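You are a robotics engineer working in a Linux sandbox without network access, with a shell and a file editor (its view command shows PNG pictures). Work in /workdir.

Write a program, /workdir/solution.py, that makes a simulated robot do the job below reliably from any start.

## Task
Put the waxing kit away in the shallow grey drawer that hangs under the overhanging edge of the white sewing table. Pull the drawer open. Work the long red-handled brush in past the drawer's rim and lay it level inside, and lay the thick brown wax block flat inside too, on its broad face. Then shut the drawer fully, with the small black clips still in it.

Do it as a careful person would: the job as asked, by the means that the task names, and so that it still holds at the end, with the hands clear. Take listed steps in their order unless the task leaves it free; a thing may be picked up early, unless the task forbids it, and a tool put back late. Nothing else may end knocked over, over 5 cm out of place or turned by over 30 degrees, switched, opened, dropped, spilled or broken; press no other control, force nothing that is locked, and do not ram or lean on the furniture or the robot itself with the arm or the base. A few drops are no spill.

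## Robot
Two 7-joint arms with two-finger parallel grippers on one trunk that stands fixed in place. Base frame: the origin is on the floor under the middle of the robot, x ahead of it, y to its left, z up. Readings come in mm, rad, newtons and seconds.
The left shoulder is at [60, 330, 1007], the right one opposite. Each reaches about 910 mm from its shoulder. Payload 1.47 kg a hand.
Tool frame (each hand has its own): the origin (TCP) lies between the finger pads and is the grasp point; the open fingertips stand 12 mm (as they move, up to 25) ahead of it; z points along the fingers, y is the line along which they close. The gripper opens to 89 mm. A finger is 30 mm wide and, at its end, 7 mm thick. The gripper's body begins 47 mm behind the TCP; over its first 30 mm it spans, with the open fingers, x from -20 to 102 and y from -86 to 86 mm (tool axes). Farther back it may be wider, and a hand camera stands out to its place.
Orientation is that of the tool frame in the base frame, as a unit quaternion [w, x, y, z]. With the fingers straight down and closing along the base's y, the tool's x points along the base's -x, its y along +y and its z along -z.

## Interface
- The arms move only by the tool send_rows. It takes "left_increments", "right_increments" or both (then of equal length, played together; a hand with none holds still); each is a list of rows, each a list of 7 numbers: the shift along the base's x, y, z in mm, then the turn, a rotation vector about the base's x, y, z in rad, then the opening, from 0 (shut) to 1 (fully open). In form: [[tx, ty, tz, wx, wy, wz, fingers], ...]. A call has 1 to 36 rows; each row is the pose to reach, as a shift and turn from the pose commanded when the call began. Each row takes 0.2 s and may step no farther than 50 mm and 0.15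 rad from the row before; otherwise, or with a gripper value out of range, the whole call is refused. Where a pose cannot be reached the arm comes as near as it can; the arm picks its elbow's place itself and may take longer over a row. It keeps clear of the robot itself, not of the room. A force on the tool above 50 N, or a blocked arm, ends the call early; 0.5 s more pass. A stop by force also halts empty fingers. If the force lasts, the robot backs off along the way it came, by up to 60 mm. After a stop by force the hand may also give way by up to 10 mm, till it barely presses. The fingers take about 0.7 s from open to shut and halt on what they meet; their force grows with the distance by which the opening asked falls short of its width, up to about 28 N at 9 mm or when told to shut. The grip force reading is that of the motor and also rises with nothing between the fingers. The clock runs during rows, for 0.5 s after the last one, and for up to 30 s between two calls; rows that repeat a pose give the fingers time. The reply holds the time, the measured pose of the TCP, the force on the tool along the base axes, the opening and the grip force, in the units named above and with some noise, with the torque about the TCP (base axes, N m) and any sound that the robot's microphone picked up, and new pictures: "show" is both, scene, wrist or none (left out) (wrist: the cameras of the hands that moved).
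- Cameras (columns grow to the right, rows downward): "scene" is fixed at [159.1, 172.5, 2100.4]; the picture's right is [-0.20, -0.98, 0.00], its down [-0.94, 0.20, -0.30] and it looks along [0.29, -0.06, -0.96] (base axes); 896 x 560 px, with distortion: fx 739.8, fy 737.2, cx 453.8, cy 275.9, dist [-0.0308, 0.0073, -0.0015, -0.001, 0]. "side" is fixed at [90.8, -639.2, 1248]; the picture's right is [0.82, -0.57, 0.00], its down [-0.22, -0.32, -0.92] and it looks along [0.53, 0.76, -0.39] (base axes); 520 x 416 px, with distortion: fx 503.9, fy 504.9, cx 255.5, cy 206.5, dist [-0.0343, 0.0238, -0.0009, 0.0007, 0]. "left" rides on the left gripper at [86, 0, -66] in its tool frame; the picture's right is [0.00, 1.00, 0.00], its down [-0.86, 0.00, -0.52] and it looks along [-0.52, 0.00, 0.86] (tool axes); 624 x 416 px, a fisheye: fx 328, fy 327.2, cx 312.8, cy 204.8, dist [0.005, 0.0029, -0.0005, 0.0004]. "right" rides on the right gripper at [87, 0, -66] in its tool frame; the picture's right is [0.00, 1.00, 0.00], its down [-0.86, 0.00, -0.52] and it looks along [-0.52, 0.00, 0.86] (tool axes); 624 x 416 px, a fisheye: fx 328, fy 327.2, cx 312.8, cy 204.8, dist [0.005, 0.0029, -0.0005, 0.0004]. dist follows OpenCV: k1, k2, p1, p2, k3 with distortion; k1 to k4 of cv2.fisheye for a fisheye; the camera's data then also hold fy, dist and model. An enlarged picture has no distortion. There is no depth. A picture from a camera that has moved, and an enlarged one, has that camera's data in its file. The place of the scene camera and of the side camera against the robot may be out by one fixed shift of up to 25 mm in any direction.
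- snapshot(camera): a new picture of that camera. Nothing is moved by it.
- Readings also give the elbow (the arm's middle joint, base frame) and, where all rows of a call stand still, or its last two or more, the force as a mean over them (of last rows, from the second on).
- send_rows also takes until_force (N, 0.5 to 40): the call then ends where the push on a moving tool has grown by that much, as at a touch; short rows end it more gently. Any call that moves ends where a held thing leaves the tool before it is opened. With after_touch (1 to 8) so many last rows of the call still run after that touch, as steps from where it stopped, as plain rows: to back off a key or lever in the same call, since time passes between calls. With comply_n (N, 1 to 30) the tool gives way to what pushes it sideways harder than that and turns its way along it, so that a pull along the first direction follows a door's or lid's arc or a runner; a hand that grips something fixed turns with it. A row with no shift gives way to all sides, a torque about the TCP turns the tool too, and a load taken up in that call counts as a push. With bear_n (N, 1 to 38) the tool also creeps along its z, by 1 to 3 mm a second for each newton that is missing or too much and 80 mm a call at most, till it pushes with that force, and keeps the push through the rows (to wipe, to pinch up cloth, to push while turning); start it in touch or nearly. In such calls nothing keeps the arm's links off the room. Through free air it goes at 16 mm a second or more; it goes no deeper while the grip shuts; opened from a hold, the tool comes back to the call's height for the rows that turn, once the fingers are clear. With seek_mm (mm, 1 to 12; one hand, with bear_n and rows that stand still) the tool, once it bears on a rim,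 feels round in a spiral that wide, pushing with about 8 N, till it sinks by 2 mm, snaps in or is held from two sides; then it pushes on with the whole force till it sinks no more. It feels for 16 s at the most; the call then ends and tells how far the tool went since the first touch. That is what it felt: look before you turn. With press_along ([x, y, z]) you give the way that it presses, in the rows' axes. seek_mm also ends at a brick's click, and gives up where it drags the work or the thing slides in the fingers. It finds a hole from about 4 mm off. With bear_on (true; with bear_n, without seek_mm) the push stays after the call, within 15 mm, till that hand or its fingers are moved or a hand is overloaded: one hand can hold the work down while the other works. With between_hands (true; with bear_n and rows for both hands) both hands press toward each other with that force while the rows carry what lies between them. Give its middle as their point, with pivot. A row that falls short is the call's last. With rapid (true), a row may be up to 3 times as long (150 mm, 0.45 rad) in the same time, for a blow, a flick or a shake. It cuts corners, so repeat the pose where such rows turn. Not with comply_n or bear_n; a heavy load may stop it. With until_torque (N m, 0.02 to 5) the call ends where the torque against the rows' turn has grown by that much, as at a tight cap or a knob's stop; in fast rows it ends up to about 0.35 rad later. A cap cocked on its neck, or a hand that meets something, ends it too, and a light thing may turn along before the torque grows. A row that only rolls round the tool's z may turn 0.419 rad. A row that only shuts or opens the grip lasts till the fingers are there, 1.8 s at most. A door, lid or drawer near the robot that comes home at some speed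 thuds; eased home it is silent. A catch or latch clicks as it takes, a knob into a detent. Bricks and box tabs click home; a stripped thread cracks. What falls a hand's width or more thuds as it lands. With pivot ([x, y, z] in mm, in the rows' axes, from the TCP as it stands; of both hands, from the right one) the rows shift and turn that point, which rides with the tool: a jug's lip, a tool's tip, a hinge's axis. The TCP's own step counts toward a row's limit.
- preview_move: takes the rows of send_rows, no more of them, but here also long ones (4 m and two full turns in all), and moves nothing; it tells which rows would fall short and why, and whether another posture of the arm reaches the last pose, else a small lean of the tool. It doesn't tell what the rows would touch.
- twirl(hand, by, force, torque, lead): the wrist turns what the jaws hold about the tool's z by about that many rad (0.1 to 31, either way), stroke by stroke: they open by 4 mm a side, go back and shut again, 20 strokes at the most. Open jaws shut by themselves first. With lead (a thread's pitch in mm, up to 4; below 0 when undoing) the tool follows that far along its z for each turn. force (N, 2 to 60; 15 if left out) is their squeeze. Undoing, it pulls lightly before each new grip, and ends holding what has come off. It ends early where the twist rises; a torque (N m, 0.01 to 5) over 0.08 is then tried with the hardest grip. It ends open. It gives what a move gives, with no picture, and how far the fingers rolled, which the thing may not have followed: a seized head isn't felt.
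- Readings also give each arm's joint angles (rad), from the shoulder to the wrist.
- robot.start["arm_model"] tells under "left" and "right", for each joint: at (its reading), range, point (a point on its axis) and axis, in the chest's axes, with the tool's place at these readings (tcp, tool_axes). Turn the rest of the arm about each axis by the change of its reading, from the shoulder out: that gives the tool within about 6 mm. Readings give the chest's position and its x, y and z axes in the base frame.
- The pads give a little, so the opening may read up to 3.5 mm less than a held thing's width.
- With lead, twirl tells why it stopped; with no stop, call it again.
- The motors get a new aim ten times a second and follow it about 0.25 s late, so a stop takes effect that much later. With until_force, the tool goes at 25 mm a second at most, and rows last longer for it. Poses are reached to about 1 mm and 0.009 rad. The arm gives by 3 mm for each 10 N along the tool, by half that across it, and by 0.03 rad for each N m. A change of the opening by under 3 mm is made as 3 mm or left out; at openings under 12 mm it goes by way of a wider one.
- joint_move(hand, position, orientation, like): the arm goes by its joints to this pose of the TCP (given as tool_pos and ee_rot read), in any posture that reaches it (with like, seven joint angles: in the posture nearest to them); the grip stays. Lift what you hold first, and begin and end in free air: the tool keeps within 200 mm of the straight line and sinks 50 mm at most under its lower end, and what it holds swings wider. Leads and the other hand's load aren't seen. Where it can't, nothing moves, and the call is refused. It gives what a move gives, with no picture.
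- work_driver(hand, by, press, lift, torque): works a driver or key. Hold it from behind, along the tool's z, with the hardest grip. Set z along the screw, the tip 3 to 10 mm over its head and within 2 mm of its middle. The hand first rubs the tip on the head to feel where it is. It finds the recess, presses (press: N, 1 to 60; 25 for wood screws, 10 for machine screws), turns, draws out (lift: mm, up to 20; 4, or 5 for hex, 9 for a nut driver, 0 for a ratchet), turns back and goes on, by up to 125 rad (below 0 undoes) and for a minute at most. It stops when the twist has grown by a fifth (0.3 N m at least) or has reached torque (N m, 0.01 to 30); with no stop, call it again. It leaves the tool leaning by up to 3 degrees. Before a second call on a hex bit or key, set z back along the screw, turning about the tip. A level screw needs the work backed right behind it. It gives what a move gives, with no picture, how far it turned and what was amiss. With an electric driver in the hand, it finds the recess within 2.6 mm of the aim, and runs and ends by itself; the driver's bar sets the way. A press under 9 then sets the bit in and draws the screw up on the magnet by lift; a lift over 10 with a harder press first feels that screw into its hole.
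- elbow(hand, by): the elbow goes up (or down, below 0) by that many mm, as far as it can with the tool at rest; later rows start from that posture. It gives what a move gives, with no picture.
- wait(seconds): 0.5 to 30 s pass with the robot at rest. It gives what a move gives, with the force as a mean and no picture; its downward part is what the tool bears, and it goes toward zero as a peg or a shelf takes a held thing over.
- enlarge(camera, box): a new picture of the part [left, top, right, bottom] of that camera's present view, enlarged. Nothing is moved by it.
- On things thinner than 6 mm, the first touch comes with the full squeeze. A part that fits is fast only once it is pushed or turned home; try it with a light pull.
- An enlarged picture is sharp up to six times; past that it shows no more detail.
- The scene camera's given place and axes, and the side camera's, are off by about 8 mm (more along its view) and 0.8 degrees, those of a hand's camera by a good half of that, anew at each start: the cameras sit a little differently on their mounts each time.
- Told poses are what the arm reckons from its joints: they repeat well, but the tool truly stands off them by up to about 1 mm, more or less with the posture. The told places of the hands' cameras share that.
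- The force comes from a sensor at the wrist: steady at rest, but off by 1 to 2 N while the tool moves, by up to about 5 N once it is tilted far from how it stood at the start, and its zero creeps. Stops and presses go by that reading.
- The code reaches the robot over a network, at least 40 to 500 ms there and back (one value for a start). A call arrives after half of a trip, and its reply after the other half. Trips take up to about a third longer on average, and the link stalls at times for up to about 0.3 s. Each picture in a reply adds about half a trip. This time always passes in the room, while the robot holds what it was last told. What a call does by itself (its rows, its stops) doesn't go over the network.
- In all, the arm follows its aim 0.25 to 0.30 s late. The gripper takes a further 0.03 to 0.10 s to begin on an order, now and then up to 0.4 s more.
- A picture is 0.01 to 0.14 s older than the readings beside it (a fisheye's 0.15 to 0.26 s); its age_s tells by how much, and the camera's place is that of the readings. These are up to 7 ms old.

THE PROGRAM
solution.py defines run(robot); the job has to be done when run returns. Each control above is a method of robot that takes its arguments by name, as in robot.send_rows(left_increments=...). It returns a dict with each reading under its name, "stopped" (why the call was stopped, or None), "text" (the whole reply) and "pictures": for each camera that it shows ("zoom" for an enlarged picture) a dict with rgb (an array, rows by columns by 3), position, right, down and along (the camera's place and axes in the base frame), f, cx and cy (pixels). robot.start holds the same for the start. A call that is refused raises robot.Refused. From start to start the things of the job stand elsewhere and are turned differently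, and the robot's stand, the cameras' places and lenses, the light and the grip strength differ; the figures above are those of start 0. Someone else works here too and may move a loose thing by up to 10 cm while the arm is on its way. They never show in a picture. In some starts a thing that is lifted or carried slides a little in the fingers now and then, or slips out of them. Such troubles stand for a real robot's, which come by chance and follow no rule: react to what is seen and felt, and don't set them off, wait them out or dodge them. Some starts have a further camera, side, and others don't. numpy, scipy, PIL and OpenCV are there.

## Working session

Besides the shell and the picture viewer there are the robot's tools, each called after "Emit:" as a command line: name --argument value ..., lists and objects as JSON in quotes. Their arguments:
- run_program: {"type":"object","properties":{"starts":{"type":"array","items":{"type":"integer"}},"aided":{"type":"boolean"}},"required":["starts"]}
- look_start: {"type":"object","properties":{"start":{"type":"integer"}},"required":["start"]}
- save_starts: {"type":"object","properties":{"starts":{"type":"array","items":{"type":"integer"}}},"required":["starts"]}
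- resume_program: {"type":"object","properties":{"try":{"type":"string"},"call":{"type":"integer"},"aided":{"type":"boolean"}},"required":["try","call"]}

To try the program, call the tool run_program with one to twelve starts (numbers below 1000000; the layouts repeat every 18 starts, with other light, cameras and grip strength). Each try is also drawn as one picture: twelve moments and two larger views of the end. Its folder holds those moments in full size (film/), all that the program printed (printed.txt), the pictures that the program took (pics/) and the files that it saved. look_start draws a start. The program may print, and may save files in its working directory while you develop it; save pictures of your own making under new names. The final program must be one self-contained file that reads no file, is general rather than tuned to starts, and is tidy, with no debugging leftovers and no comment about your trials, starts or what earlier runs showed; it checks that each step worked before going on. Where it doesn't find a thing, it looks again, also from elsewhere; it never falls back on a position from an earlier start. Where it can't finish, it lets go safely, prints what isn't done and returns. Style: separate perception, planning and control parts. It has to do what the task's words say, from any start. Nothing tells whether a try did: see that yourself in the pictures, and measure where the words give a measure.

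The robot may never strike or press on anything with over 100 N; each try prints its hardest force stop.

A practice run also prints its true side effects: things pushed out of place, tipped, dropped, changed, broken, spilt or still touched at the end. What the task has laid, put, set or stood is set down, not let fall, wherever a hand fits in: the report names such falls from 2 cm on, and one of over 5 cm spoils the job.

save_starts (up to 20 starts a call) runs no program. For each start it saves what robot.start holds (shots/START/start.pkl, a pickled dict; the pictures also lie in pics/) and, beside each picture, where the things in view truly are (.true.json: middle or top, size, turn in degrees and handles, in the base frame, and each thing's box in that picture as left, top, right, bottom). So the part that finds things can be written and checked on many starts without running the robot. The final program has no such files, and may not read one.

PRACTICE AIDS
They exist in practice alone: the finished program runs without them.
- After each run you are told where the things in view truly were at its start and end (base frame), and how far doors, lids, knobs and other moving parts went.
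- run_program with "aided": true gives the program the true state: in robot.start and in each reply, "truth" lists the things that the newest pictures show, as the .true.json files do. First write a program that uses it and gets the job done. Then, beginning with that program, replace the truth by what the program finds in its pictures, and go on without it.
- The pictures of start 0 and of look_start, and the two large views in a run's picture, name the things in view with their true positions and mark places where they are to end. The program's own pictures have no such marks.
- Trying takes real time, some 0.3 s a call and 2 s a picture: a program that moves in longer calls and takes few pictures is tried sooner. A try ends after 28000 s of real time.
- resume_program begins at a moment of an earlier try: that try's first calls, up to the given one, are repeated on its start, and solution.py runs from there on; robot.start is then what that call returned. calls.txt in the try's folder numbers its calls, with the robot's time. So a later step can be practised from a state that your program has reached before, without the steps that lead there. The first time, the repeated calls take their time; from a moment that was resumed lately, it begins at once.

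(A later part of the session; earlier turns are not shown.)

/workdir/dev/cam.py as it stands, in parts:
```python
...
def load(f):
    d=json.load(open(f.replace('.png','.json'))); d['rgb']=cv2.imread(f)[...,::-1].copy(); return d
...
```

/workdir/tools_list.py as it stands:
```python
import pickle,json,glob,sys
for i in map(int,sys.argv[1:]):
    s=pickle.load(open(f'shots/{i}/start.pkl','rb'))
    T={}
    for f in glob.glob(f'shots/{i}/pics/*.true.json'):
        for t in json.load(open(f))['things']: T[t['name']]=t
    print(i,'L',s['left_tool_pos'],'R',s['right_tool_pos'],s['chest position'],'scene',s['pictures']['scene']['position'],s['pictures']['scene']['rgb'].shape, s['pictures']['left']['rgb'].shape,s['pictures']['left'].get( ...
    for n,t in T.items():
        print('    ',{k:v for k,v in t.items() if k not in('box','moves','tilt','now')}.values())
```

View /workdir/pics/a.png

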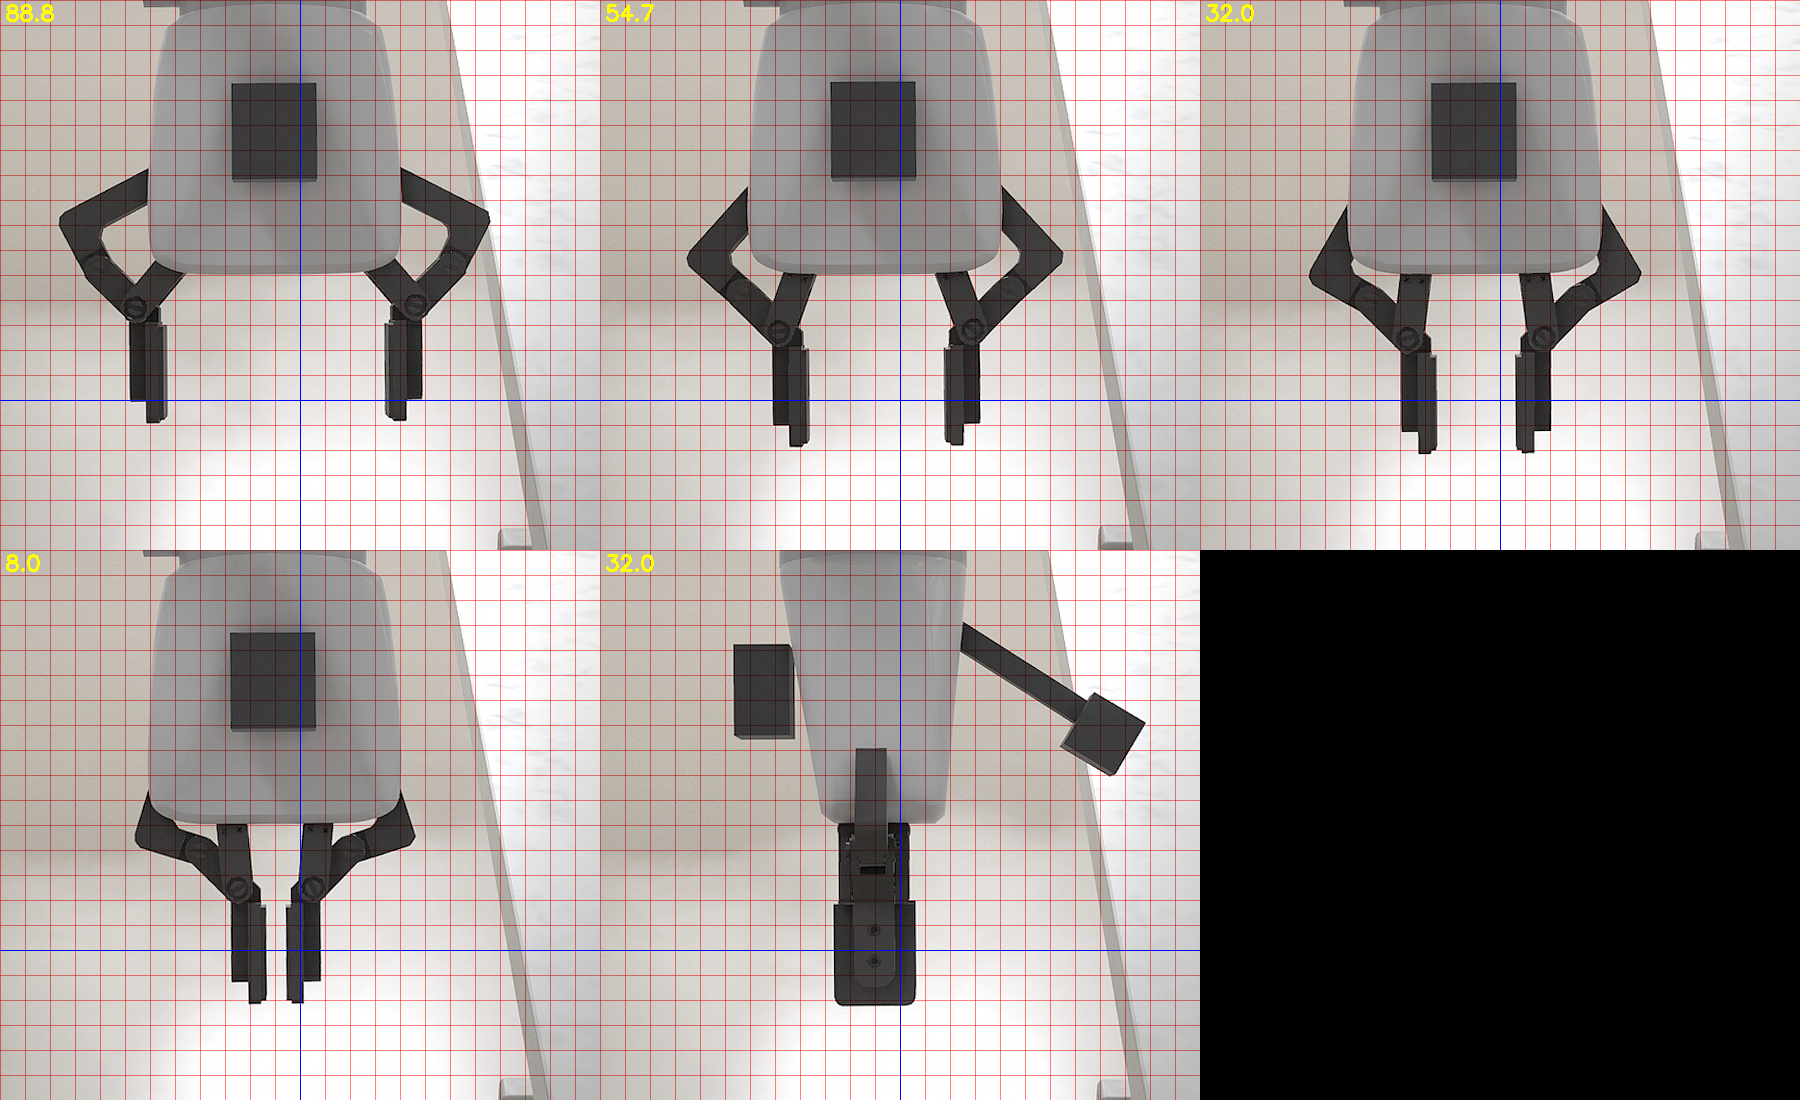

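```bash
mkdir -p /workdir/dev/src; cd /workdir; cat > dev/src/0_head.py <<'E'
"""Put the brush and the wax block away in the sewing table's drawer, then shut it.

Parts: known shapes, perception (pictures to poses), planning (poses to grips, places
and routes), control (arm motions) and the job itself. Lengths are in mm, angles in rad.
"""
from dataclasses import dataclass, replace

import cv2
import numpy as np
from scipy.ndimage import gaussian_filter, map_coordinates
from scipy.optimize import least_squares
from scipy.spatial.transform import Rotation


class Trouble(Exception):
    """A step could not be done."""


# ======================================================================================
# Geometry and known shapes
# ======================================================================================

UP = np.array([0.0, 0.0, 1.0])
FINGERS_DOWN = np.diag([-1.0, 1.0, -1.0])


def wrap(angle):
    return (angle + np.pi) % (2 * np.pi) - np.pi


def turn(vector):
    return cv2.Rodrigues(np.asarray(vector, float))[0]


def turn_vector(matrix):
    return Rotation.from_matrix(matrix).as_rotvec()


def unit(vectors):
    return vectors / (np.linalg.norm(vectors, axis=-1, keepdims=True) + 1e-12)


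def grid(*ranges):
    return np.stack(np.meshgrid(*ranges, indexing="ij"), -1).astype(float)


def combinations(*ranges):
    return grid(*ranges).reshape(-1, len(ranges))


def plane(xs, ys, z):
    return grid(xs, ys, [z])[:, :, 0]


def ramp(value, zero, one):
    return np.clip((value - zero) / (one - zero), 0, 1)


def outline(profile, spacing=7.0):
    """Points round and along a flat shape given as (x, width) pairs."""
    xs, widths = np.array(profile, float).T
    x = np.linspace(xs[0], xs[-1], int(np.ptp(xs) / spacing) + 2)
    half = np.interp(x, xs, widths) / 2
    parts = [np.c_[x, half], np.c_[x, -half], np.c_[x, 0 * x][::2]]
    for end in (0, -1):
        y = np.linspace(-half[end], half[end], int(widths[end] / spacing) + 2)
        parts.append(np.c_[np.full_like(y, x[end]), y])
    return np.vstack(parts)


def rectangle(length, width):
    return outline([(-length / 2, width), (length / 2, width)])


@dataclass(frozen=True)
class Pose:
    """A frame: its origin and its axes (columns) in the parent frame."""
    at: np.ndarray
    axes: np.ndarray

    @staticmethod
    def level(at, yaw):
        return Pose(np.array(at, float), turn(UP * yaw))

    @property
    def yaw(self):
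        return float(np.arctan2(self.axes[1, 0], self.axes[0, 0]))

    def outer(self, points):
        return np.asarray(points, float) @ self.axes.T + self.at

    def inner(self, points):
        return (np.asarray(points, float) - self.at) @ self.axes

    def shifted(self, by):
        return Pose(self.at + by, self.axes)

    def at_height(self, z):
        return self.shifted(UP * (z - self.at[2]))

    def inverse(self):
        return Pose(-self.at @ self.axes, self.axes.T)

    def __matmul__(self, other):
        return Pose(self.outer(other.at), self.axes @ other.axes)


def hand_pose(at, yaw, lean=0.0):
    """Fingers down, then leant towards +x. At yaw 0 the camera is on the robot's side."""
    return Pose(np.array(at, float), turn([0, -lean, 0]) @ turn(UP * yaw) @ FINGERS_DOWN)


class Gripper:
    """The gripper's shape in the tool frame."""
    FULL = 88.8
    # Outline edges of one fully open finger, as its camera sees them: from, to, outward, samples.
    FINGER_EDGES = (
        ((16, 46.5, 10.5), (16, 49.5, 10.5), (0, 0, 1), 4),
        ((10, 44.4, 11.8), (-11, 44.4, 11.8), (0, 0, 1), 12),
        ((-14.6, 44.4, 6), (-14.6, 44.4, -20), (-1, 0, 0), 12),
        ((16, 51.1, 9), (16, 51.1, 1), (0, 1, 0), 5),
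        ((16, 52, -5), (16, 52, -19), (0, 1, 0), 8),
    )

    @staticmethod
    def tips(opening):
        """How far the fingertips stand ahead of the TCP; the fingers swing on links."""
        return float(np.sqrt(55.0 ** 2 - (opening / 2 - 9) ** 2) - 30)

    @classmethod
    def boxes(cls, opening):
        """Corners of boxes round the parts that hide something from the hand's camera."""
        half, tip = opening / 2, cls.tips(opening)
        one_side = [combinations([-16, 17], [half, half + 8], [tip - 42, tip]),
                    combinations([-9, 9], [half, half + 15], [tip - 42, tip - 8]),
                    combinations([-16, 16], [half + 2, half + 18], [tip - 75, tip - 39]),
                    np.vstack([combinations([-8, 8], [half + 10], [tip - 80, tip - 38]),
                               combinations([-8, 8], [half + 50], [tip - 80, tip - 66])]),
                    combinations([-25, 25], [0, 52], [-80, -47])]
        return one_side + [box * [1, -1, 1] for box in one_side]

    @staticmethod
    def shadow(opening):
        """Outermost points of the whole hand seen from above: links, body, plug and camera."""
        knuckle = 53.5 + 0.39 * opening
        return np.vstack([combinations([-7, 7], [-knuckle, knuckle]),
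                          combinations([-28, 30], [-48, 48]),
                          combinations([-57, 80, 110], [-18, 18])])


@dataclass(frozen=True)
class Desk:
    """The table with its drawer.

    The frame's origin is the middle of the shut drawer's handle, with x into the table
    and z up. The drawer's own frame is the same, drawn out by `opening`.
    """
    frame: Pose
    opening: float = 0.0

    EDGE, TOP, UNDERSIDE = 19.5, 80.0, 42.0
    PANEL, PANEL_HALF, PANEL_LOW, PANEL_HIGH = 35.0, 162.0, -38.0, 35.0
    FRONT, BACK, HALF, FLOOR, RIM, WALL = 42.0, 303.0, 147.0, -29.0, 30.0, 3.0
    BOW_HALF, TRAVEL = 58.0, 240.0

    @property
    def drawer(self):
        return self.frame.shifted(-self.opening * self.frame.axes[:, 0])

    @property
    def top_z(self):
        return self.frame.at[2] + self.TOP

    @property
    def floor_z(self):
        return self.frame.at[2] + self.FLOOR


@dataclass(frozen=True)
class Grip:
    """A grip from above: its place along the thing, the hand's yaw against it, its width."""
    along: float
    yaw: float
    width: float


@dataclass(frozen=True, eq=False)
class Thing:
    """A thing to put away. Its frame is at its middle, x along it, z through its broad face."""
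    name: str
    height: float
    footprint: np.ndarray
    coloured: np.ndarray      # convex pieces of the part that has the telling colour
    hues: tuple               # degrees
    saturations: tuple        # from "not this colour" to "surely this colour"
    grips: tuple


def handle_pieces(profile, thickness):
    angle = np.linspace(0, 2 * np.pi, 12, endpoint=False)
    across, upward = (np.sign(v) * np.abs(v) ** 0.8 / 2 for v in (np.cos(angle), np.sin(angle)))
    rings = [np.c_[np.full(12, x), width * across, min(thickness, 0.6 * width) * upward]
             for x, width in profile]
    return np.array([np.vstack(pair) for pair in zip(rings, rings[1:])])


def bevelled_box(size, bevel):
    """Points along a box's edges (straight edges bend in a fisheye picture)."""
    signs = combinations(*[[-1, 0, 1]] * 3)
    half = np.array(size) / 2
    return np.array([np.vstack([signs * (half - bevel + bevel * axis) for axis in np.eye(3)])])


BRUSH_HANDLE = [(-111, 6), (-108, 18), (-101, 26.5), (-84, 30.5), (-66, 28.5), (-48, 22.5),
                (-34, 20), (-25, 23), (-12, 34), (0, 42.5), (15, 48)]
BRUSH = Thing("brush", 17.0, outline(BRUSH_HANDLE + [(16, 51), (110, 52)]),
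              handle_pieces(BRUSH_HANDLE, 14.0), (-22, 13), (0.22, 0.42),
              (Grip(-38, 0, 23), Grip(-38, np.pi, 23)))
BLOCK = Thing("wax block", 22.0, rectangle(70, 45), bevelled_box((70, 45, 22), 1.5),
              (13, 44), (0.18, 0.36), (Grip(0, 0, 45), Grip(0, np.pi, 45)))


E
cat > dev/src/1_perception.py <<'E'
# ======================================================================================
# Perception
# ======================================================================================

class View:
    """A hand camera's picture. `mount` corrects the camera's told pose, in its own axes."""

    def __init__(self, picture, tool, opening, mount=np.zeros(6)):
        self.picture, self.tool, self.opening = picture, tool, opening
        self.rgb = np.asarray(picture["rgb"])
        told = Pose(np.array(picture["position"], float),
                    np.column_stack([picture[axis] for axis in ("right", "down", "along")]))
        self.pose = told @ Pose(mount[:3], turn(mount[3:]))
        self._clear = None

    def remounted(self, mount):
        return View(self.picture, self.tool, self.opening, mount)

    def project(self, points):
        local, lens = self.pose.inner(points), self.picture
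        radius = np.hypot(local[..., 0], local[..., 1]) + 1e-9
        angle = np.arctan2(radius, local[..., 2])
        if lens.get("model") == "fisheye":
            spread, terms = np.minimum(angle, 1.8), lens["dist"]
        else:
            spread, terms = np.tan(np.minimum(angle, 1.1)), lens.get("dist", ())[:2]
        spread = spread * (1 + sum(k * spread ** (2 * n + 2) for n, k in enumerate(terms)))
        focal = [lens["f"], lens.get("fy", lens["f"])]
        return local[..., :2] * (spread / radius)[..., None] * focal + [lens["cx"], lens["cy"]]

    @property
    def clear(self):
        """1 where the gripper does not hide the room, else 0."""
        if self._clear is None:
            hidden = np.zeros(self.rgb.shape[:2], np.uint8)
            for box in Gripper.boxes(self.opening):
                corners = np.round(self.project(self.tool.outer(box))).astype(np.int32)
                cv2.fillConvexPoly(hidden, cv2.convexHull(corners), 1)
            self._clear = 1 - cv2.dilate(hidden, np.ones((7, 7), np.uint8)).astype(np.float32)
        return self._clear

    def shows(self, pixels):
        return sample(self.clear, pixels, "constant") > 0.99

    def colours(self, points):
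        """The colours seen towards these points, and which of the points are in view."""
        pixels = self.project(points)
        return sample(self.rgb, pixels), self.shows(pixels)

    def across(self, points, tangents):
        """Pixels of points on edges, and the directions across those edges in the picture."""
        pixels = self.project(points)
        along = unit(self.project(points + 0.1 * tangents) - pixels)
        return pixels, along[..., ::-1] * [-1, 1]


def sample(image, pixels, border="nearest"):
    if image.ndim == 3:
        return np.stack([sample(image[..., k], pixels, border) for k in range(3)], -1)
    return map_coordinates(image, [pixels[..., 1], pixels[..., 0]], np.float32, 1, border)


def blurred(image, sigma):
    return cv2.GaussianBlur(image.astype(np.float32), (0, 0), sigma)


def nearest_steps(strength, pixels, normals, span):
    """Where `strength` peaks within `span` pixels across each edge point, and how high."""
    offsets = np.arange(-span, span + 0.01, 0.125)
    line = pixels[:, None] + offsets[:, None] * normals[:, None]
    profile = strength(line, normals[:, None])
    peak = np.argmax(profile * (1 - 0.4 * (offsets / span) ** 2), 1)
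    height = profile[np.arange(len(peak)), peak]
    near = np.abs(offsets - offsets[peak, None]) < 1.5
    weight = np.maximum(profile - 0.6 * height[:, None], 0) * near + 1e-9
    return pixels + normals * (weight @ offsets / weight.sum(1))[:, None], height


# ---- the hand camera's mount ---------------------------------------------------------

def measure_mount(views):
    """How a camera sits on its mount, from where its open fingers show. None if they don't."""
    view = views[-1]
    points, tangents, outward = [], [], []
    for mirror in ([1, 1, 1], [1, -1, 1]):
        for *ends, out, count in Gripper.FINGER_EDGES:
            start, end = view.tool.outer(np.multiply(ends, mirror))
            points += list(np.linspace(start, end, count))
            tangents += [unit(end - start)] * count
            outward += [view.tool.axes @ np.multiply(out, mirror)] * count
    points = np.array(points)
    pixels, normals = view.across(points, np.array(tangents))
    normals *= np.sign(np.sum(normals * (view.project(points + outward) - pixels), 1))[:, None]

    grey = np.mean([v.rgb.mean(2) for v in views], 0)
    soft, sharp = blurred(np.log(np.clip(grey, 40, 140)), 1.5), blurred(grey, 0.7)
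    sideways = np.arange(-10, 10.1, 0.8)
    shifts = combinations(sideways, sideways, np.arange(-16, 16.1, 2))
    tried = view.project(points - (shifts @ view.pose.axes.T)[:, None])
    contrast = sample(soft, tried + 2 * normals) - sample(soft, tried - 2 * normals)
    mount = np.r_[shifts[np.argmax(contrast.sum(1))], 0, 0, 0]

    def brightening(at, normal):
        return sample(sharp, at + 0.8 * normal) - sample(sharp, at - 0.8 * normal)

    def misfit(trial):
        off = np.sum((view.remounted(trial).project(points) - found) * normals, 1)
        return np.r_[off * (height > 8), trial[3:] * 150]

    for _ in range(2):
        pixels = view.remounted(mount).project(points)
        found, height = nearest_steps(brightening, pixels, normals, 3)
        mount = least_squares(misfit, mount, loss="soft_l1", f_scale=0.4,
                              x_scale=[1] * 3 + [0.005] * 3).x
    matched = (np.abs(misfit(mount)[:-3]) < 1) & (height > 8)
    return mount if matched.mean() > 0.7 else None


# ---- table and drawer ----------------------------------------------------------------

def edge_strength(view, sigma):
    """A function that tells how much the colour changes across given pixels."""
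    log = blurred(np.log(view.rgb + 12.0), sigma)
    grey = log.mean(2, keepdims=True)
    image = grey + 3 * blurred(log - grey, 1.0)

    def strength(at, normal):
        step = sample(image, at + sigma * normal) - sample(image, at - sigma * normal)
        return np.linalg.norm(step, axis=-1)
    return strength


def edge_samples(segments):
    """Points and tangents along (from, to, count) segments."""
    points = [np.linspace(a, b, n) for a, b, n in segments]
    tangents = [np.tile(unit(np.subtract(b, a)), (n, 1)) for a, b, n in segments]
    return np.vstack(points), np.vstack(tangents)


def table_edges(half=300.0):
    return [((Desk.EDGE, -half, z), (Desk.EDGE, half, z), 40) for z in (Desk.TOP, Desk.UNDERSIDE)]


def panel_edges():
    x, half, low = Desk.PANEL, Desk.PANEL_HALF, Desk.PANEL_LOW
    return [((x, 4 - half, low), (x, half - 4, low), 40)] + \
           [((x, y, low + 3), (x, y, 12), 16) for y in (-half, half)]


def bow_edges():
    half = Desk.BOW_HALF
    return [((0, 12 - half, 0), (0, half - 12, 0), 16)] + \
           [((10, y, 0), (30, y, 0), 5) for y in (-half - 4, 4 - half, half - 4, half + 4)]


def best_frame(views, segments, origins, yaws, sigma):
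    """The level frame, out of all origins and yaws, whose segments lie best on edges."""
    points, tangents = edge_samples(segments)
    strengths = [edge_strength(view, sigma) for view in views]
    scores = np.zeros((len(yaws), len(origins)))
    for row, yaw in zip(scores, yaws):
        axes = turn(UP * yaw)
        for view, strength in zip(views, strengths):
            pixels, normals = view.across(origins[:, None] + points @ axes.T, tangents @ axes.T)
            row += np.sum(np.tanh(strength(pixels, normals) / 0.25) * view.shows(pixels), 1)
    k, n = np.unravel_index(np.argmax(scores), scores.shape)
    return Pose.level(origins[n], yaws[k])


def table_height(pairs):
    """The height of the plane on which the two views of each pair agree best."""
    def detail(view, points):
        colours, seen = view.colours(points)
        grey = np.log(colours.mean(2) + 20)
        seen = cv2.erode(seen.astype(np.uint8), np.ones((7, 7), np.uint8))
        fine = blurred(grey, 1.0)
        return np.tanh(8 * (fine - blurred(fine, 2.5))) * seen

    heights = np.arange(680.0, 940.0, 4.0)
    agreement = []
    for z in heights:
        points = plane(np.arange(350, 1000, 4), np.arange(-500, 500, 4), z)
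        maps = np.array([[detail(view, points) for view in pair] for pair in pairs])
        both = (maps != 0).all(1)
        first, second = maps[:, 0][both], maps[:, 1][both]
        agreement.append(first @ second / np.sqrt((first @ first + 50) * (second @ second + 50)))
    return float(heights[np.argmax(gaussian_filter(agreement, 0.8))])


def find_table(pairs):
    """A desk frame that fits the table's top and front edge; its place along the edge is open."""
    z = table_height(pairs) - Desk.TOP
    views = [view for pair in pairs for view in pair]
    origins = combinations(np.arange(280, 820, 3), [0], [z])
    return best_frame(views, table_edges(), origins, np.radians(np.arange(-20, 20.1, 1)), 2.0)


def fit_desk(views, guess):
    """Refine the frame on the table's edge and the shut drawer's panel. None if they don't show."""
    segments = table_edges() + panel_edges()
    points, tangents = edge_samples(segments)
    strengths = [edge_strength(view, 0.9) for view in views]
    state = np.r_[guess.at, guess.yaw]

    def misfit(trial):
        placed = Pose.level(trial[:3], trial[3]).outer(points)
        return np.concatenate([np.sum((view.project(placed) - found) * normals, 1) * usable
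                               for view, found, normals, usable in matches])

    for span in (7, 4, 2.5):
        frame, matches = Pose.level(state[:3], state[3]), []
        for view, strength in zip(views, strengths):
            pixels, normals = view.across(frame.outer(points), tangents @ frame.axes.T)
            found, height = nearest_steps(strength, pixels, normals, span)
            matches.append((view, found, normals, view.shows(pixels) & view.shows(found) & (height > 0.04)))
        state = least_squares(misfit, state, loss="cauchy", f_scale=span / 5,
                              x_scale=[1, 1, 1, 0.004]).x
    close = np.abs(misfit(state)).reshape(len(views), -1) < 1.5
    matched = (close & np.array([match[3] for match in matches])).any(0)
    shares = [part.mean() for part in np.split(matched, np.cumsum([s[2] for s in segments])[:-1])]
    return Pose.level(state[:3], state[3]) if min(shares) >= 0.3 else None


def find_drawer(views, table):
    """Search along the table's edge for the drawer's panel and handle."""
    shifts = combinations(np.arange(-12, 12.1, 3), np.arange(-400, 400, 4), [-8, 0, 8])
    return best_frame(views, table_edges(150) [:0] + panel_edges() + bow_edges(), table.outer(shifts), [table.yaw], 2.0)


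def measure_opening(view, desk, span=25.0):
    """How far the drawer is out, from the handle and the panel's top seen from above."""
    x, half, high = Desk.PANEL, Desk.PANEL_HALF, Desk.PANEL_HIGH
    segments = [((x, 4 - half, high), (x, half - 4, high), 50)] + bow_edges()
    origins = desk.drawer.outer(combinations(np.arange(-span, span, 0.5), [0], [0]))
    found = best_frame([view], segments, origins, [desk.frame.yaw], 1.0)
    return float(-desk.frame.inner(found.at)[0])


def dark_things_in_drawer(view, desk):
    """Points (x, y in the drawer's frame) of the floor that small dark things cover."""
    cells = plane(np.arange(Desk.FRONT + 2, min(desk.opening + Desk.EDGE, Desk.BACK)),
                  np.arange(3 - Desk.HALF, Desk.HALF - 2), Desk.FLOOR + 4)
    colours, seen = view.colours(desk.drawer.outer(cells))
    light = blurred(colours.max(2), 1.0)
    bare = cv2.morphologyEx(light * seen, cv2.MORPH_CLOSE, np.ones((65, 65), np.uint8))
    dark = ((light < 0.6 * bare) & seen).astype(np.uint8)
    dark = cv2.morphologyEx(dark, cv2.MORPH_CLOSE, np.ones((9, 9), np.uint8))
    dark = cv2.morphologyEx(dark, cv2.MORPH_OPEN, np.ones((6, 6), np.uint8))
    return cells[dark > 0][:, :2]


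# ---- brush and block -----------------------------------------------------------------

def table_cells(desk, step):
    return desk.frame.outer(plane(np.arange(Desk.EDGE + 6, 450, step), np.arange(-400, 650, step), Desk.TOP))


def table_colour(view, desk):
    """The colour in which the white table shows in this picture."""
    colours, seen = view.colours(table_cells(desk, 10))
    colours = colours[seen]
    pale = colours[np.ptp(colours, axis=1) < 0.3 * colours.max(1)]
    return np.median(pale, 0) if len(pale) > 30 else np.full(3, 200.0)


def colour_match(view, thing, desk):
    """For each pixel, from 0 to 1, how well it has the thing's colour."""
    white = table_colour(view, desk)
    balanced = (blurred(view.rgb, 0.6) / white).astype(np.float32)
    hue, saturation, value = cv2.split(cv2.cvtColor(balanced, cv2.COLOR_RGB2HSV))
    hue = (hue + 180) % 360 - 180
    low, high = thing.hues
    return (ramp(hue, low - 3, low + 3) * ramp(hue, high + 3, high - 3)
            * ramp(saturation, *thing.saturations)
            * ramp(saturation * value * white.mean(), 12, 26)).astype(np.float32)


@dataclass(frozen=True)
class Sighting:
    pose: Pose
    quality: float            # 1: the thing's outline is filled with its colour, and no more
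    in_view: float            # the share of the outline that the picture shows


class Silhouette:
    """Fits a thing's outline to the patch of its colour in one picture."""
    FINE = 2                  # outlines are drawn at this multiple of the picture's resolution

    def __init__(self, view, thing, match, near):
        self.view, self.thing = view, thing
        pixels = view.project(near.outer(thing.coloured)).reshape(-1, 2)
        margin = 12 + 0.5 * np.ptp(pixels, axis=0).max()
        size = np.array(match.shape[::-1])
        self.corner = np.clip(pixels.min(0) - margin, -40, size)
        far = np.clip(pixels.max(0) + margin, self.corner + 8, size + 40)
        cells = grid(*[np.arange(a, b, 1 / self.FINE) for a, b in zip(self.corner, far)]).swapaxes(0, 1)
        self.seen, self.match = view.shows(cells), sample(match, cells)
        self.gain = np.ascontiguousarray((2 * self.match - 1) * self.seen)

    def draw(self, pose):
        canvas = np.zeros(self.gain.shape, np.uint8)
        pieces = (self.view.project(pose.outer(self.thing.coloured)) - self.corner) * self.FINE
        for piece in np.round(pieces * 16).astype(np.int32):
            cv2.fillConvexPoly(canvas, cv2.convexHull(piece), 1, cv2.LINE_8, 4)
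        return canvas

    def score(self, pose):
        canvas = self.draw(pose)
        return cv2.mean(self.gain, canvas)[0] * cv2.countNonZero(canvas)

    def fit(self, pose, motions, steps=(6, 3, 1.5, 0.7, 0.3)):
        """Climb along `motions`, each a shift and a turn vector per mm of step."""
        best = self.score(pose)
        for step in steps:
            for _ in range(12):
                before = best
                for motion in np.vstack([motions, -motions]) * step:
                    trial = Pose(pose.at + motion[:3], turn(motion[3:]) @ pose.axes)
                    score = self.score(trial)
                    if score > best:
                        best, pose = score, trial
                if best == before:
                    break
        return pose

    def judge(self, pose):
        inside = self.draw(pose)
        width = 2 * int(0.1 * np.sqrt(inside.sum())) + 3
        ring = (cv2.dilate(inside, np.ones((width, width), np.uint8)) > inside) & self.seen
        shown = (inside > 0) & self.seen
        if not shown.any() or not ring.any():
            return Sighting(pose, 0.0, 0.0)
        return Sighting(pose, float(self.match[shown].mean() - self.match[ring].mean()),
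                        float(shown.sum() / inside.sum()))


ON_A_PLANE = np.array([[1, 0, 0, 0, 0, 0], [0, 1, 0, 0, 0, 0], [0, 0, 0, 0, 0, 0.025],
                       [1, 0, 0, 0, 0, 0.025], [1, 0, 0, 0, 0, -0.025],
                       [0, 1, 0, 0, 0, 0.025], [0, 1, 0, 0, 0, -0.025]])


def find_lying(view, thing, desk, in_drawer=False):
    """Sightings of the thing lying flat on the table or in the drawer, the best first."""
    step = 2.0
    if in_drawer:
        cells = desk.drawer.outer(plane(np.arange(Desk.FRONT, Desk.BACK, step),
                                        np.arange(-Desk.HALF, Desk.HALF, step), Desk.FLOOR))
    else:
        cells = table_cells(desk, step)
    cells = cells + UP * thing.height / 2
    match = colour_match(view, thing, desk)
    patches = (sample(match * view.clear, view.project(cells), "constant") > 0.5).astype(np.uint8)
    patches = cv2.morphologyEx(patches, cv2.MORPH_CLOSE, np.ones((3, 3), np.uint8))
    patches = cv2.morphologyEx(patches, cv2.MORPH_OPEN, np.ones((5, 5), np.uint8))
    count, labels = cv2.connectedComponents(patches)
    middle = thing.coloured.mean((0, 1))
    sightings = []
    for label in range(1, count):
        patch = cells[labels == label]
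        if not 700 < len(patch) * step ** 2 < 16000:
            continue
        guesses = [Pose.level(patch.mean(0) - turn(UP * yaw) @ middle, yaw)
                   for yaw in np.radians(np.arange(0, 360, 10))]
        silhouette = Silhouette(view, thing, match, guesses[0])
        guess = max(guesses, key=silhouette.score)
        silhouette = Silhouette(view, thing, match, guess)
        sightings.append(silhouette.judge(silhouette.fit(guess, ON_A_PLANE)))
    return sorted(sightings, key=lambda s: -s.quality * min(1.0, 0.4 + s.in_view))


def find_in_hand(view, thing, desk, expected):
    """The held thing, which may have slid or tipped between the pads."""
    x, y, z = view.tool.axes.T
    none = np.zeros(3)
    sight = unit(expected.at - view.pose.at)
    tipping = np.r_[np.cross(y, expected.at - view.tool.outer([0, 0, 15])), y] * 0.02
    motions = np.array([np.r_[x, none], np.r_[y, none] * 0.3, np.r_[z, none], np.r_[sight, none],
                        tipping, np.r_[none, z * 0.008]])
    silhouette = Silhouette(view, thing, colour_match(view, thing, desk), expected)
    return silhouette.judge(silhouette.fit(expected, motions))


def clutter_on_table(view, desk):
    """Points (base frame) where something dark or strongly coloured hides the table's top."""
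    cells = table_cells(desk, 4)
    colours, seen = view.colours(cells)
    colours = colours / table_colour(view, desk)
    covered = (colours.min(2) < 0.55 * np.clip(colours.max(2), 0.7, None)) & seen
    return cells[cv2.morphologyEx(covered.astype(np.uint8), cv2.MORPH_OPEN, np.ones((3, 3), np.uint8)) > 0]


E
sed -i 's/table_edges(150) \[:0\] + //' dev/src/1_perception.py
cat > dev/t.py <<'E'
exec(open('dev/src/0_head.py').read()); exec(open('dev/src/1_perception.py').read())
clips=np.vstack([Pose.level([150,y,0],np.radians(a)).outer(np.c_[combinations(np.arange(-16,16.1),np.arange(-20,20.1)),np.zeros(33*41)])[:,:2] for y,a in((20,-100),(-22,-83),(-64,-85),(-106,-91))])
def dmap(pts):
    m=np.ones((400,400),np.uint8)
    if len(pts): i=np.clip(np.round(pts+[0,200]).astype(int),0,399); m[i[:,0],i[:,1]]=0
    d=cv2.distanceTransform(m,cv2.DIST_L2,5)
    def f(p): i=np.clip(np.round(p+[0,200]).astype(int),0,399); return d[i[...,0],i[...,1]].min(-1)
    return f
def place(C,pts):
    c,s=np.cos(C[:,2:3]),np.sin(C[:,2:3]); return np.stack([C[:,:1]+c*pts[:,0]-s*pts[:,1],C[:,1:2]+s*pts[:,0]+c*pts[:,1]],-1)
def walls(p): return np.minimum(p[...,0]-42,147-abs(p[...,1])).min(-1)
def clear(th,g,C,low,tall,op):
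    w=g.width+7
    def hp(p): 
        p=p*[-1,1]; c,s=np.cos(g.yaw),np.sin(g.yaw); return p@np.array([[c,s],[-s,c]])+[g.along,0]
    f=place(C,th.footprint)
    return np.min([walls(f),low(f),tall(f),low(place(C,hp(rectangle(32,w+14)))),tall(place(C,hp(rectangle(18,w+28)))),tall(place(C,hp(rectangle(32,w+14)))),walls(place(C,hp(combinations([-8,8],[-w/2-33,w/2+33])))),(op+19.5-place(C,hp(Gripper.shadow(w)))[...,0]).min(-1)],0)
low=dmap(clips); none=lambda p: np.full(len(p),99.)
for op in(239,230,200):
  for base in(90,-90):
    C=combinations(np.arange(70,125,2),np.arange(-34,35,4),np.radians(base+np.arange(-24,25,3)))
    m=clear(BRUSH,BRUSH.grips[0],C,low,none,op)
    k=np.argmax(m); print(op,base,'brush best',m[k].round(1),C[k]*[1,1,57.3])
    for lim in(m[k],10,8,6):
        f=place(C,BRUSH.footprint); ext=(f[...,0]+.5*f[...,1]).max(1); j=np.argmin(np.where(m>=lim,ext,999))
        tall=dmap(f[j]); B=combinations(np.arange(80,230,3),np.arange(30,125,3),np.radians(np.arange(0,360,15)))
        out=[]
        for g in(BLOCK.grips[0],Grip(0,np.pi/2,70),Grip(-10,0,45)):
            mb=clear(BLOCK,g,B,low,tall,op); i=np.argmax(mb); out+=[mb[i].round(1),(B[i]*[1,1,57.3]).round()]
        print('    ',round(lim,1),(C[j]*[1,1,57.3]).round(),*out)
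E
time python3 dev/t.py; python3 -c "
import pickle
for i in (11,14,29,32,16): s=pickle.load(open(f'/workdir/shots/{i}/start.pkl','rb')); print(s['right_ee_rot'],s['right_joint angles'],s['left_ee_rot'],s['left_joint angles'])
"; python3 tools_list.py 18 36 34| cut -c1-150 | grep -v 'job\|ink\|stamp'
```

```text
239 90 brush best 8.0 [94.         10.         99.00729248]
     8.0 [94. 10. 99.] 17.7 [167.  93.  90.] 12.8 [179.  75. 315.] 17.7 [167.  93. 270.]
     10 [ 70. -34.  66.] 13.4 [170.  93. 105.] 17.2 [155.  99. 165.] 17.0 [191.  87.  45.]
     8 [94. 10. 99.] 17.7 [167.  93.  90.] 12.8 [179.  75. 315.] 17.7 [167.  93. 270.]
     6 [ 92. -30.  99.] 19.0 [161.  93.  90.] 18.4 [164.  84. 150.] 19.0 [158.  93. 270.]
239 -90 brush best 11.0 [ 96.          22.         -99.00729248]
     11.0 [ 96.  22. -99.] 15.6 [182.  84. 315.] 12.6 [179.  75. 315.] 17.0 [191.  87.  45.]
     10 [ 96.  14. -99.] 15.6 [182.  84. 315.] 12.5 [182.  72. 315.] 17.0 [191.  87.  45.]
     8 [ 98.  -2. -93.] 15.6 [182.  84. 315.] 12.8 [179.  75. 315.] 17.0 [191.  87.  45.]
     6 [ 96. -30. -90.] 19.0 [164.  93.  90.] 17.3 [164.  87. 150.] 19.0 [155.  93. 270.]
230 90 brush best 8.0 [94.         10.         99.00729248]
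     8.0 [94. 10. 99.] 14.8 [167.  90.  60.] 10.8 [173.  78. 315.] 16.3 [182.  90.  45.]
     10 [ 70. -34.  66.] 12.6 [179.  87.  45.] 16.5 [149. 108.   0.] 16.3 [182.  90.  45.]
     8 [94. 10. 99.] 14.8 [167.  90.  60.] 10.8 [173.  78. 315.] 16.3 [182.  90.  45.]
     6 [ 92. -30.  99.] 17.6 [158.  93.  90.] 15.7 [158.  87. 330.] 18.6 [155.  93. 270.]
230 -90 brush best 11.0 [ 96.          22.         -99.00729248]
     11.0 [ 96.  22. -99.] 13.4 [179.  84. 315.] 9.5 [176.  75. 315.] 16.3 [182.  90.  45.]
     10 [ 96.  14. -99.] 13.4 [179.  84. 315.] 8.8 [176.  81. 315.] 15.6 [182.  90.  45.]
     8 [ 98.  -2. -93.] 14.8 [176.  84. 315.] 10.8 [173.  78. 315.] 16.3 [182.  90.  45.]
     6 [ 96. -30. -90.] 16.4 [158.  90.  75.] 14.3 [155.  90. 150.] 19.0 [155.  93. 270.]
200 90 brush best 8.0 [94.         10.         99.00729248]
     8.0 [94. 10. 99.] 7.4 [155.  90. 315.] 3.5 [152.  84. 315.] 9.4 [158.  96.  45.]
     10 [ 70. -34.  66.] 6.1 [146.  99.  60.] 11.2 [125. 105. 165.] 8.5 [161.  96.  45.]
     8 [94. 10. 99.] 7.4 [155.  90. 315.] 3.5 [152.  84. 315.] 9.4 [158.  96.  45.]
     6 [ 92. -30.  99.] 10.6 [149.  87. 315.] 9.6 [125. 114.   0.] 13.3 [155.  93.  45.]
200 -90 brush best 11.0 [ 96.          22.         -99.00729248]
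     11.0 [ 96.  22. -99.] 3.2 [143.  78.   0.] 2.8 [119. 120. 180.] 7.0 [161.  75. 345.]
     10 [ 96.  14. -99.] 3.0 [149.  84. 345.] 2.2 [119. 105. 180.] 5.6 [164.  81.   0.]
     8 [ 98.  -2. -93.] 4.5 [158.  78.   0.] 2.2 [116. 102. 330.] 7.0 [161.  81.   0.]
     6 [ 96. -30. -90.] 8.0 [152.  90.  45.] 10.5 [125. 114.   0.] 12.2 [155.  93.  45.]
[0.0, 0.001, 1.0, 0.0] [1.812, -0.609, -1.494, 1.766, -0.611, 1.454, -2.724] [0.0, -0.001, 1.0, 0.001] [0.84, -0.15, -0.325, 1.967, -0.051, 1.319, -2.609]
[0.0, 0.001, 1.0, 0.0] [1.92, -0.67, -1.511, 1.719, -0.67, 1.492, -2.651] [0.0, 0.0, 1.0, 0.0] [0.702, -0.215, -0.234, 2.028, -0.051, 1.323, -2.655]
[0.0, 0.0, 1.0, 0.0] [1.136, -0.695, -0.443, 2.1, -0.279, 1.682, -2.388] [0.0, 0.0, 1.0, 0.0] [0.684, -0.288, -0.258, 2.129, -0.075, 1.293, -2.684]
[0.0, 0.0, 1.0, 0.0] [1.325, -0.698, -0.749, 2.152, -0.454, 1.545, -2.423] [0.0, 0.0, 1.0, 0.001] [0.881, -0.29, -0.215, 2.065, -0.063, 1.361, -2.452]
[0.0, 0.001, 1.0, -0.001] [1.019, -0.403, -0.349, 1.997, -0.136, 1.529, -2.438] [0.0, 0.0, 1.0, 0.0] [1.475, -0.606, -0.859, 2.112, -0.449, 1.466, -2.379]
18 L [364.7, 142.7, 1095.9] R [349.5, -177.5, 1116.7] [-0.0, 0.0, 1007.0] scene [ 131.3  656.1 1453.4] (560, 896, 3) (416, 624, 3) fisheye 328.0
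     dict_values(['sewing table drawer', [760.0, -50.0, 727.0], [[605.0, -50.0, 740.0]], [-1.0, 0.0, 0.0], [0.0, 240.0]])
     dict_values(['paint brush', [671.0, -173.0, 828.0], [220.0, 51.0, 17.0], 82.0, [820.0, 837.0], [[662.0, -237.0, 828.0]]])
     dict_values(['leather wax block', [813.0, 384.0, 831.0], [70.0, 45.0, 22.0], 171.0, [820.0, 842.0]])
36 L [472.2, 249.5, 1021.3] R [417.7, -199.4, 1036.9] [0.0, 0.0, 1007.1] scene [ 288.2 -544.5 1527.4] (560, 896, 3) (416, 624, 3) fisheye 328.0
     dict_values(['sewing table drawer', [760.0, -50.0, 727.0], [[605.0, -50.0, 740.0]], [-1.0, 0.0, 0.0], [0.0, 240.0]])
     dict_values(['paint brush', [671.0, -173.0, 828.0], [220.0, 51.0, 17.0], 82.0, [820.0, 837.0], [[662.0, -237.0, 828.0]]])
     dict_values(['leather wax block', [813.0, 384.0, 831.0], [70.0, 45.0, 22.0], 171.0, [820.0, 842.0]])
34 L [403.2, 227.1, 1093.2] R [416.2, -202.1, 1031.9] [0.2, 0.1, 1007.1] scene [ 192.1  649.8 1485.4] (560, 896, 3) (416, 624, 3) fisheye 328.0
     dict_values(['sewing table drawer', [560.0, 0.0, 727.0], [[405.0, 0.0, 740.0]], [-1.0, 0.0, 0.0], [0.0, 240.0]])
     dict_values(['paint brush', [508.0, -275.0, 828.0], [220.0, 51.0, 17.0], -112.0, [820.0, 837.0], [[532.0, -215.0, 828.0]]])
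     dict_values(['leather wax block', [669.0, 315.0, 831.0], [70.0, 45.0, 22.0], -138.0, [820.0, 842.0]])
     dict_values(['steel dee ring', [799.0, -296.0, 826.0], [36.0, 29.0, 6.0], -105.0, [823.0, 829.0]])
     dict_values(['sponge', [785.0, -165.0, 836.0], [[830.0, -195.0, 849.0], [830.0, -135.0, 823.0], [740.0, -135.0, 823.0], [740.0, -195.0, 823.0]], 
     dict_values(['dee ring tray', [775.0, -295.0, 831.0], [130.0, 95.0, 22.0], -90.0, [820.0, 842.0]])
real	0m13.025s
user	0m12.326s
sys	0m0.796s
```

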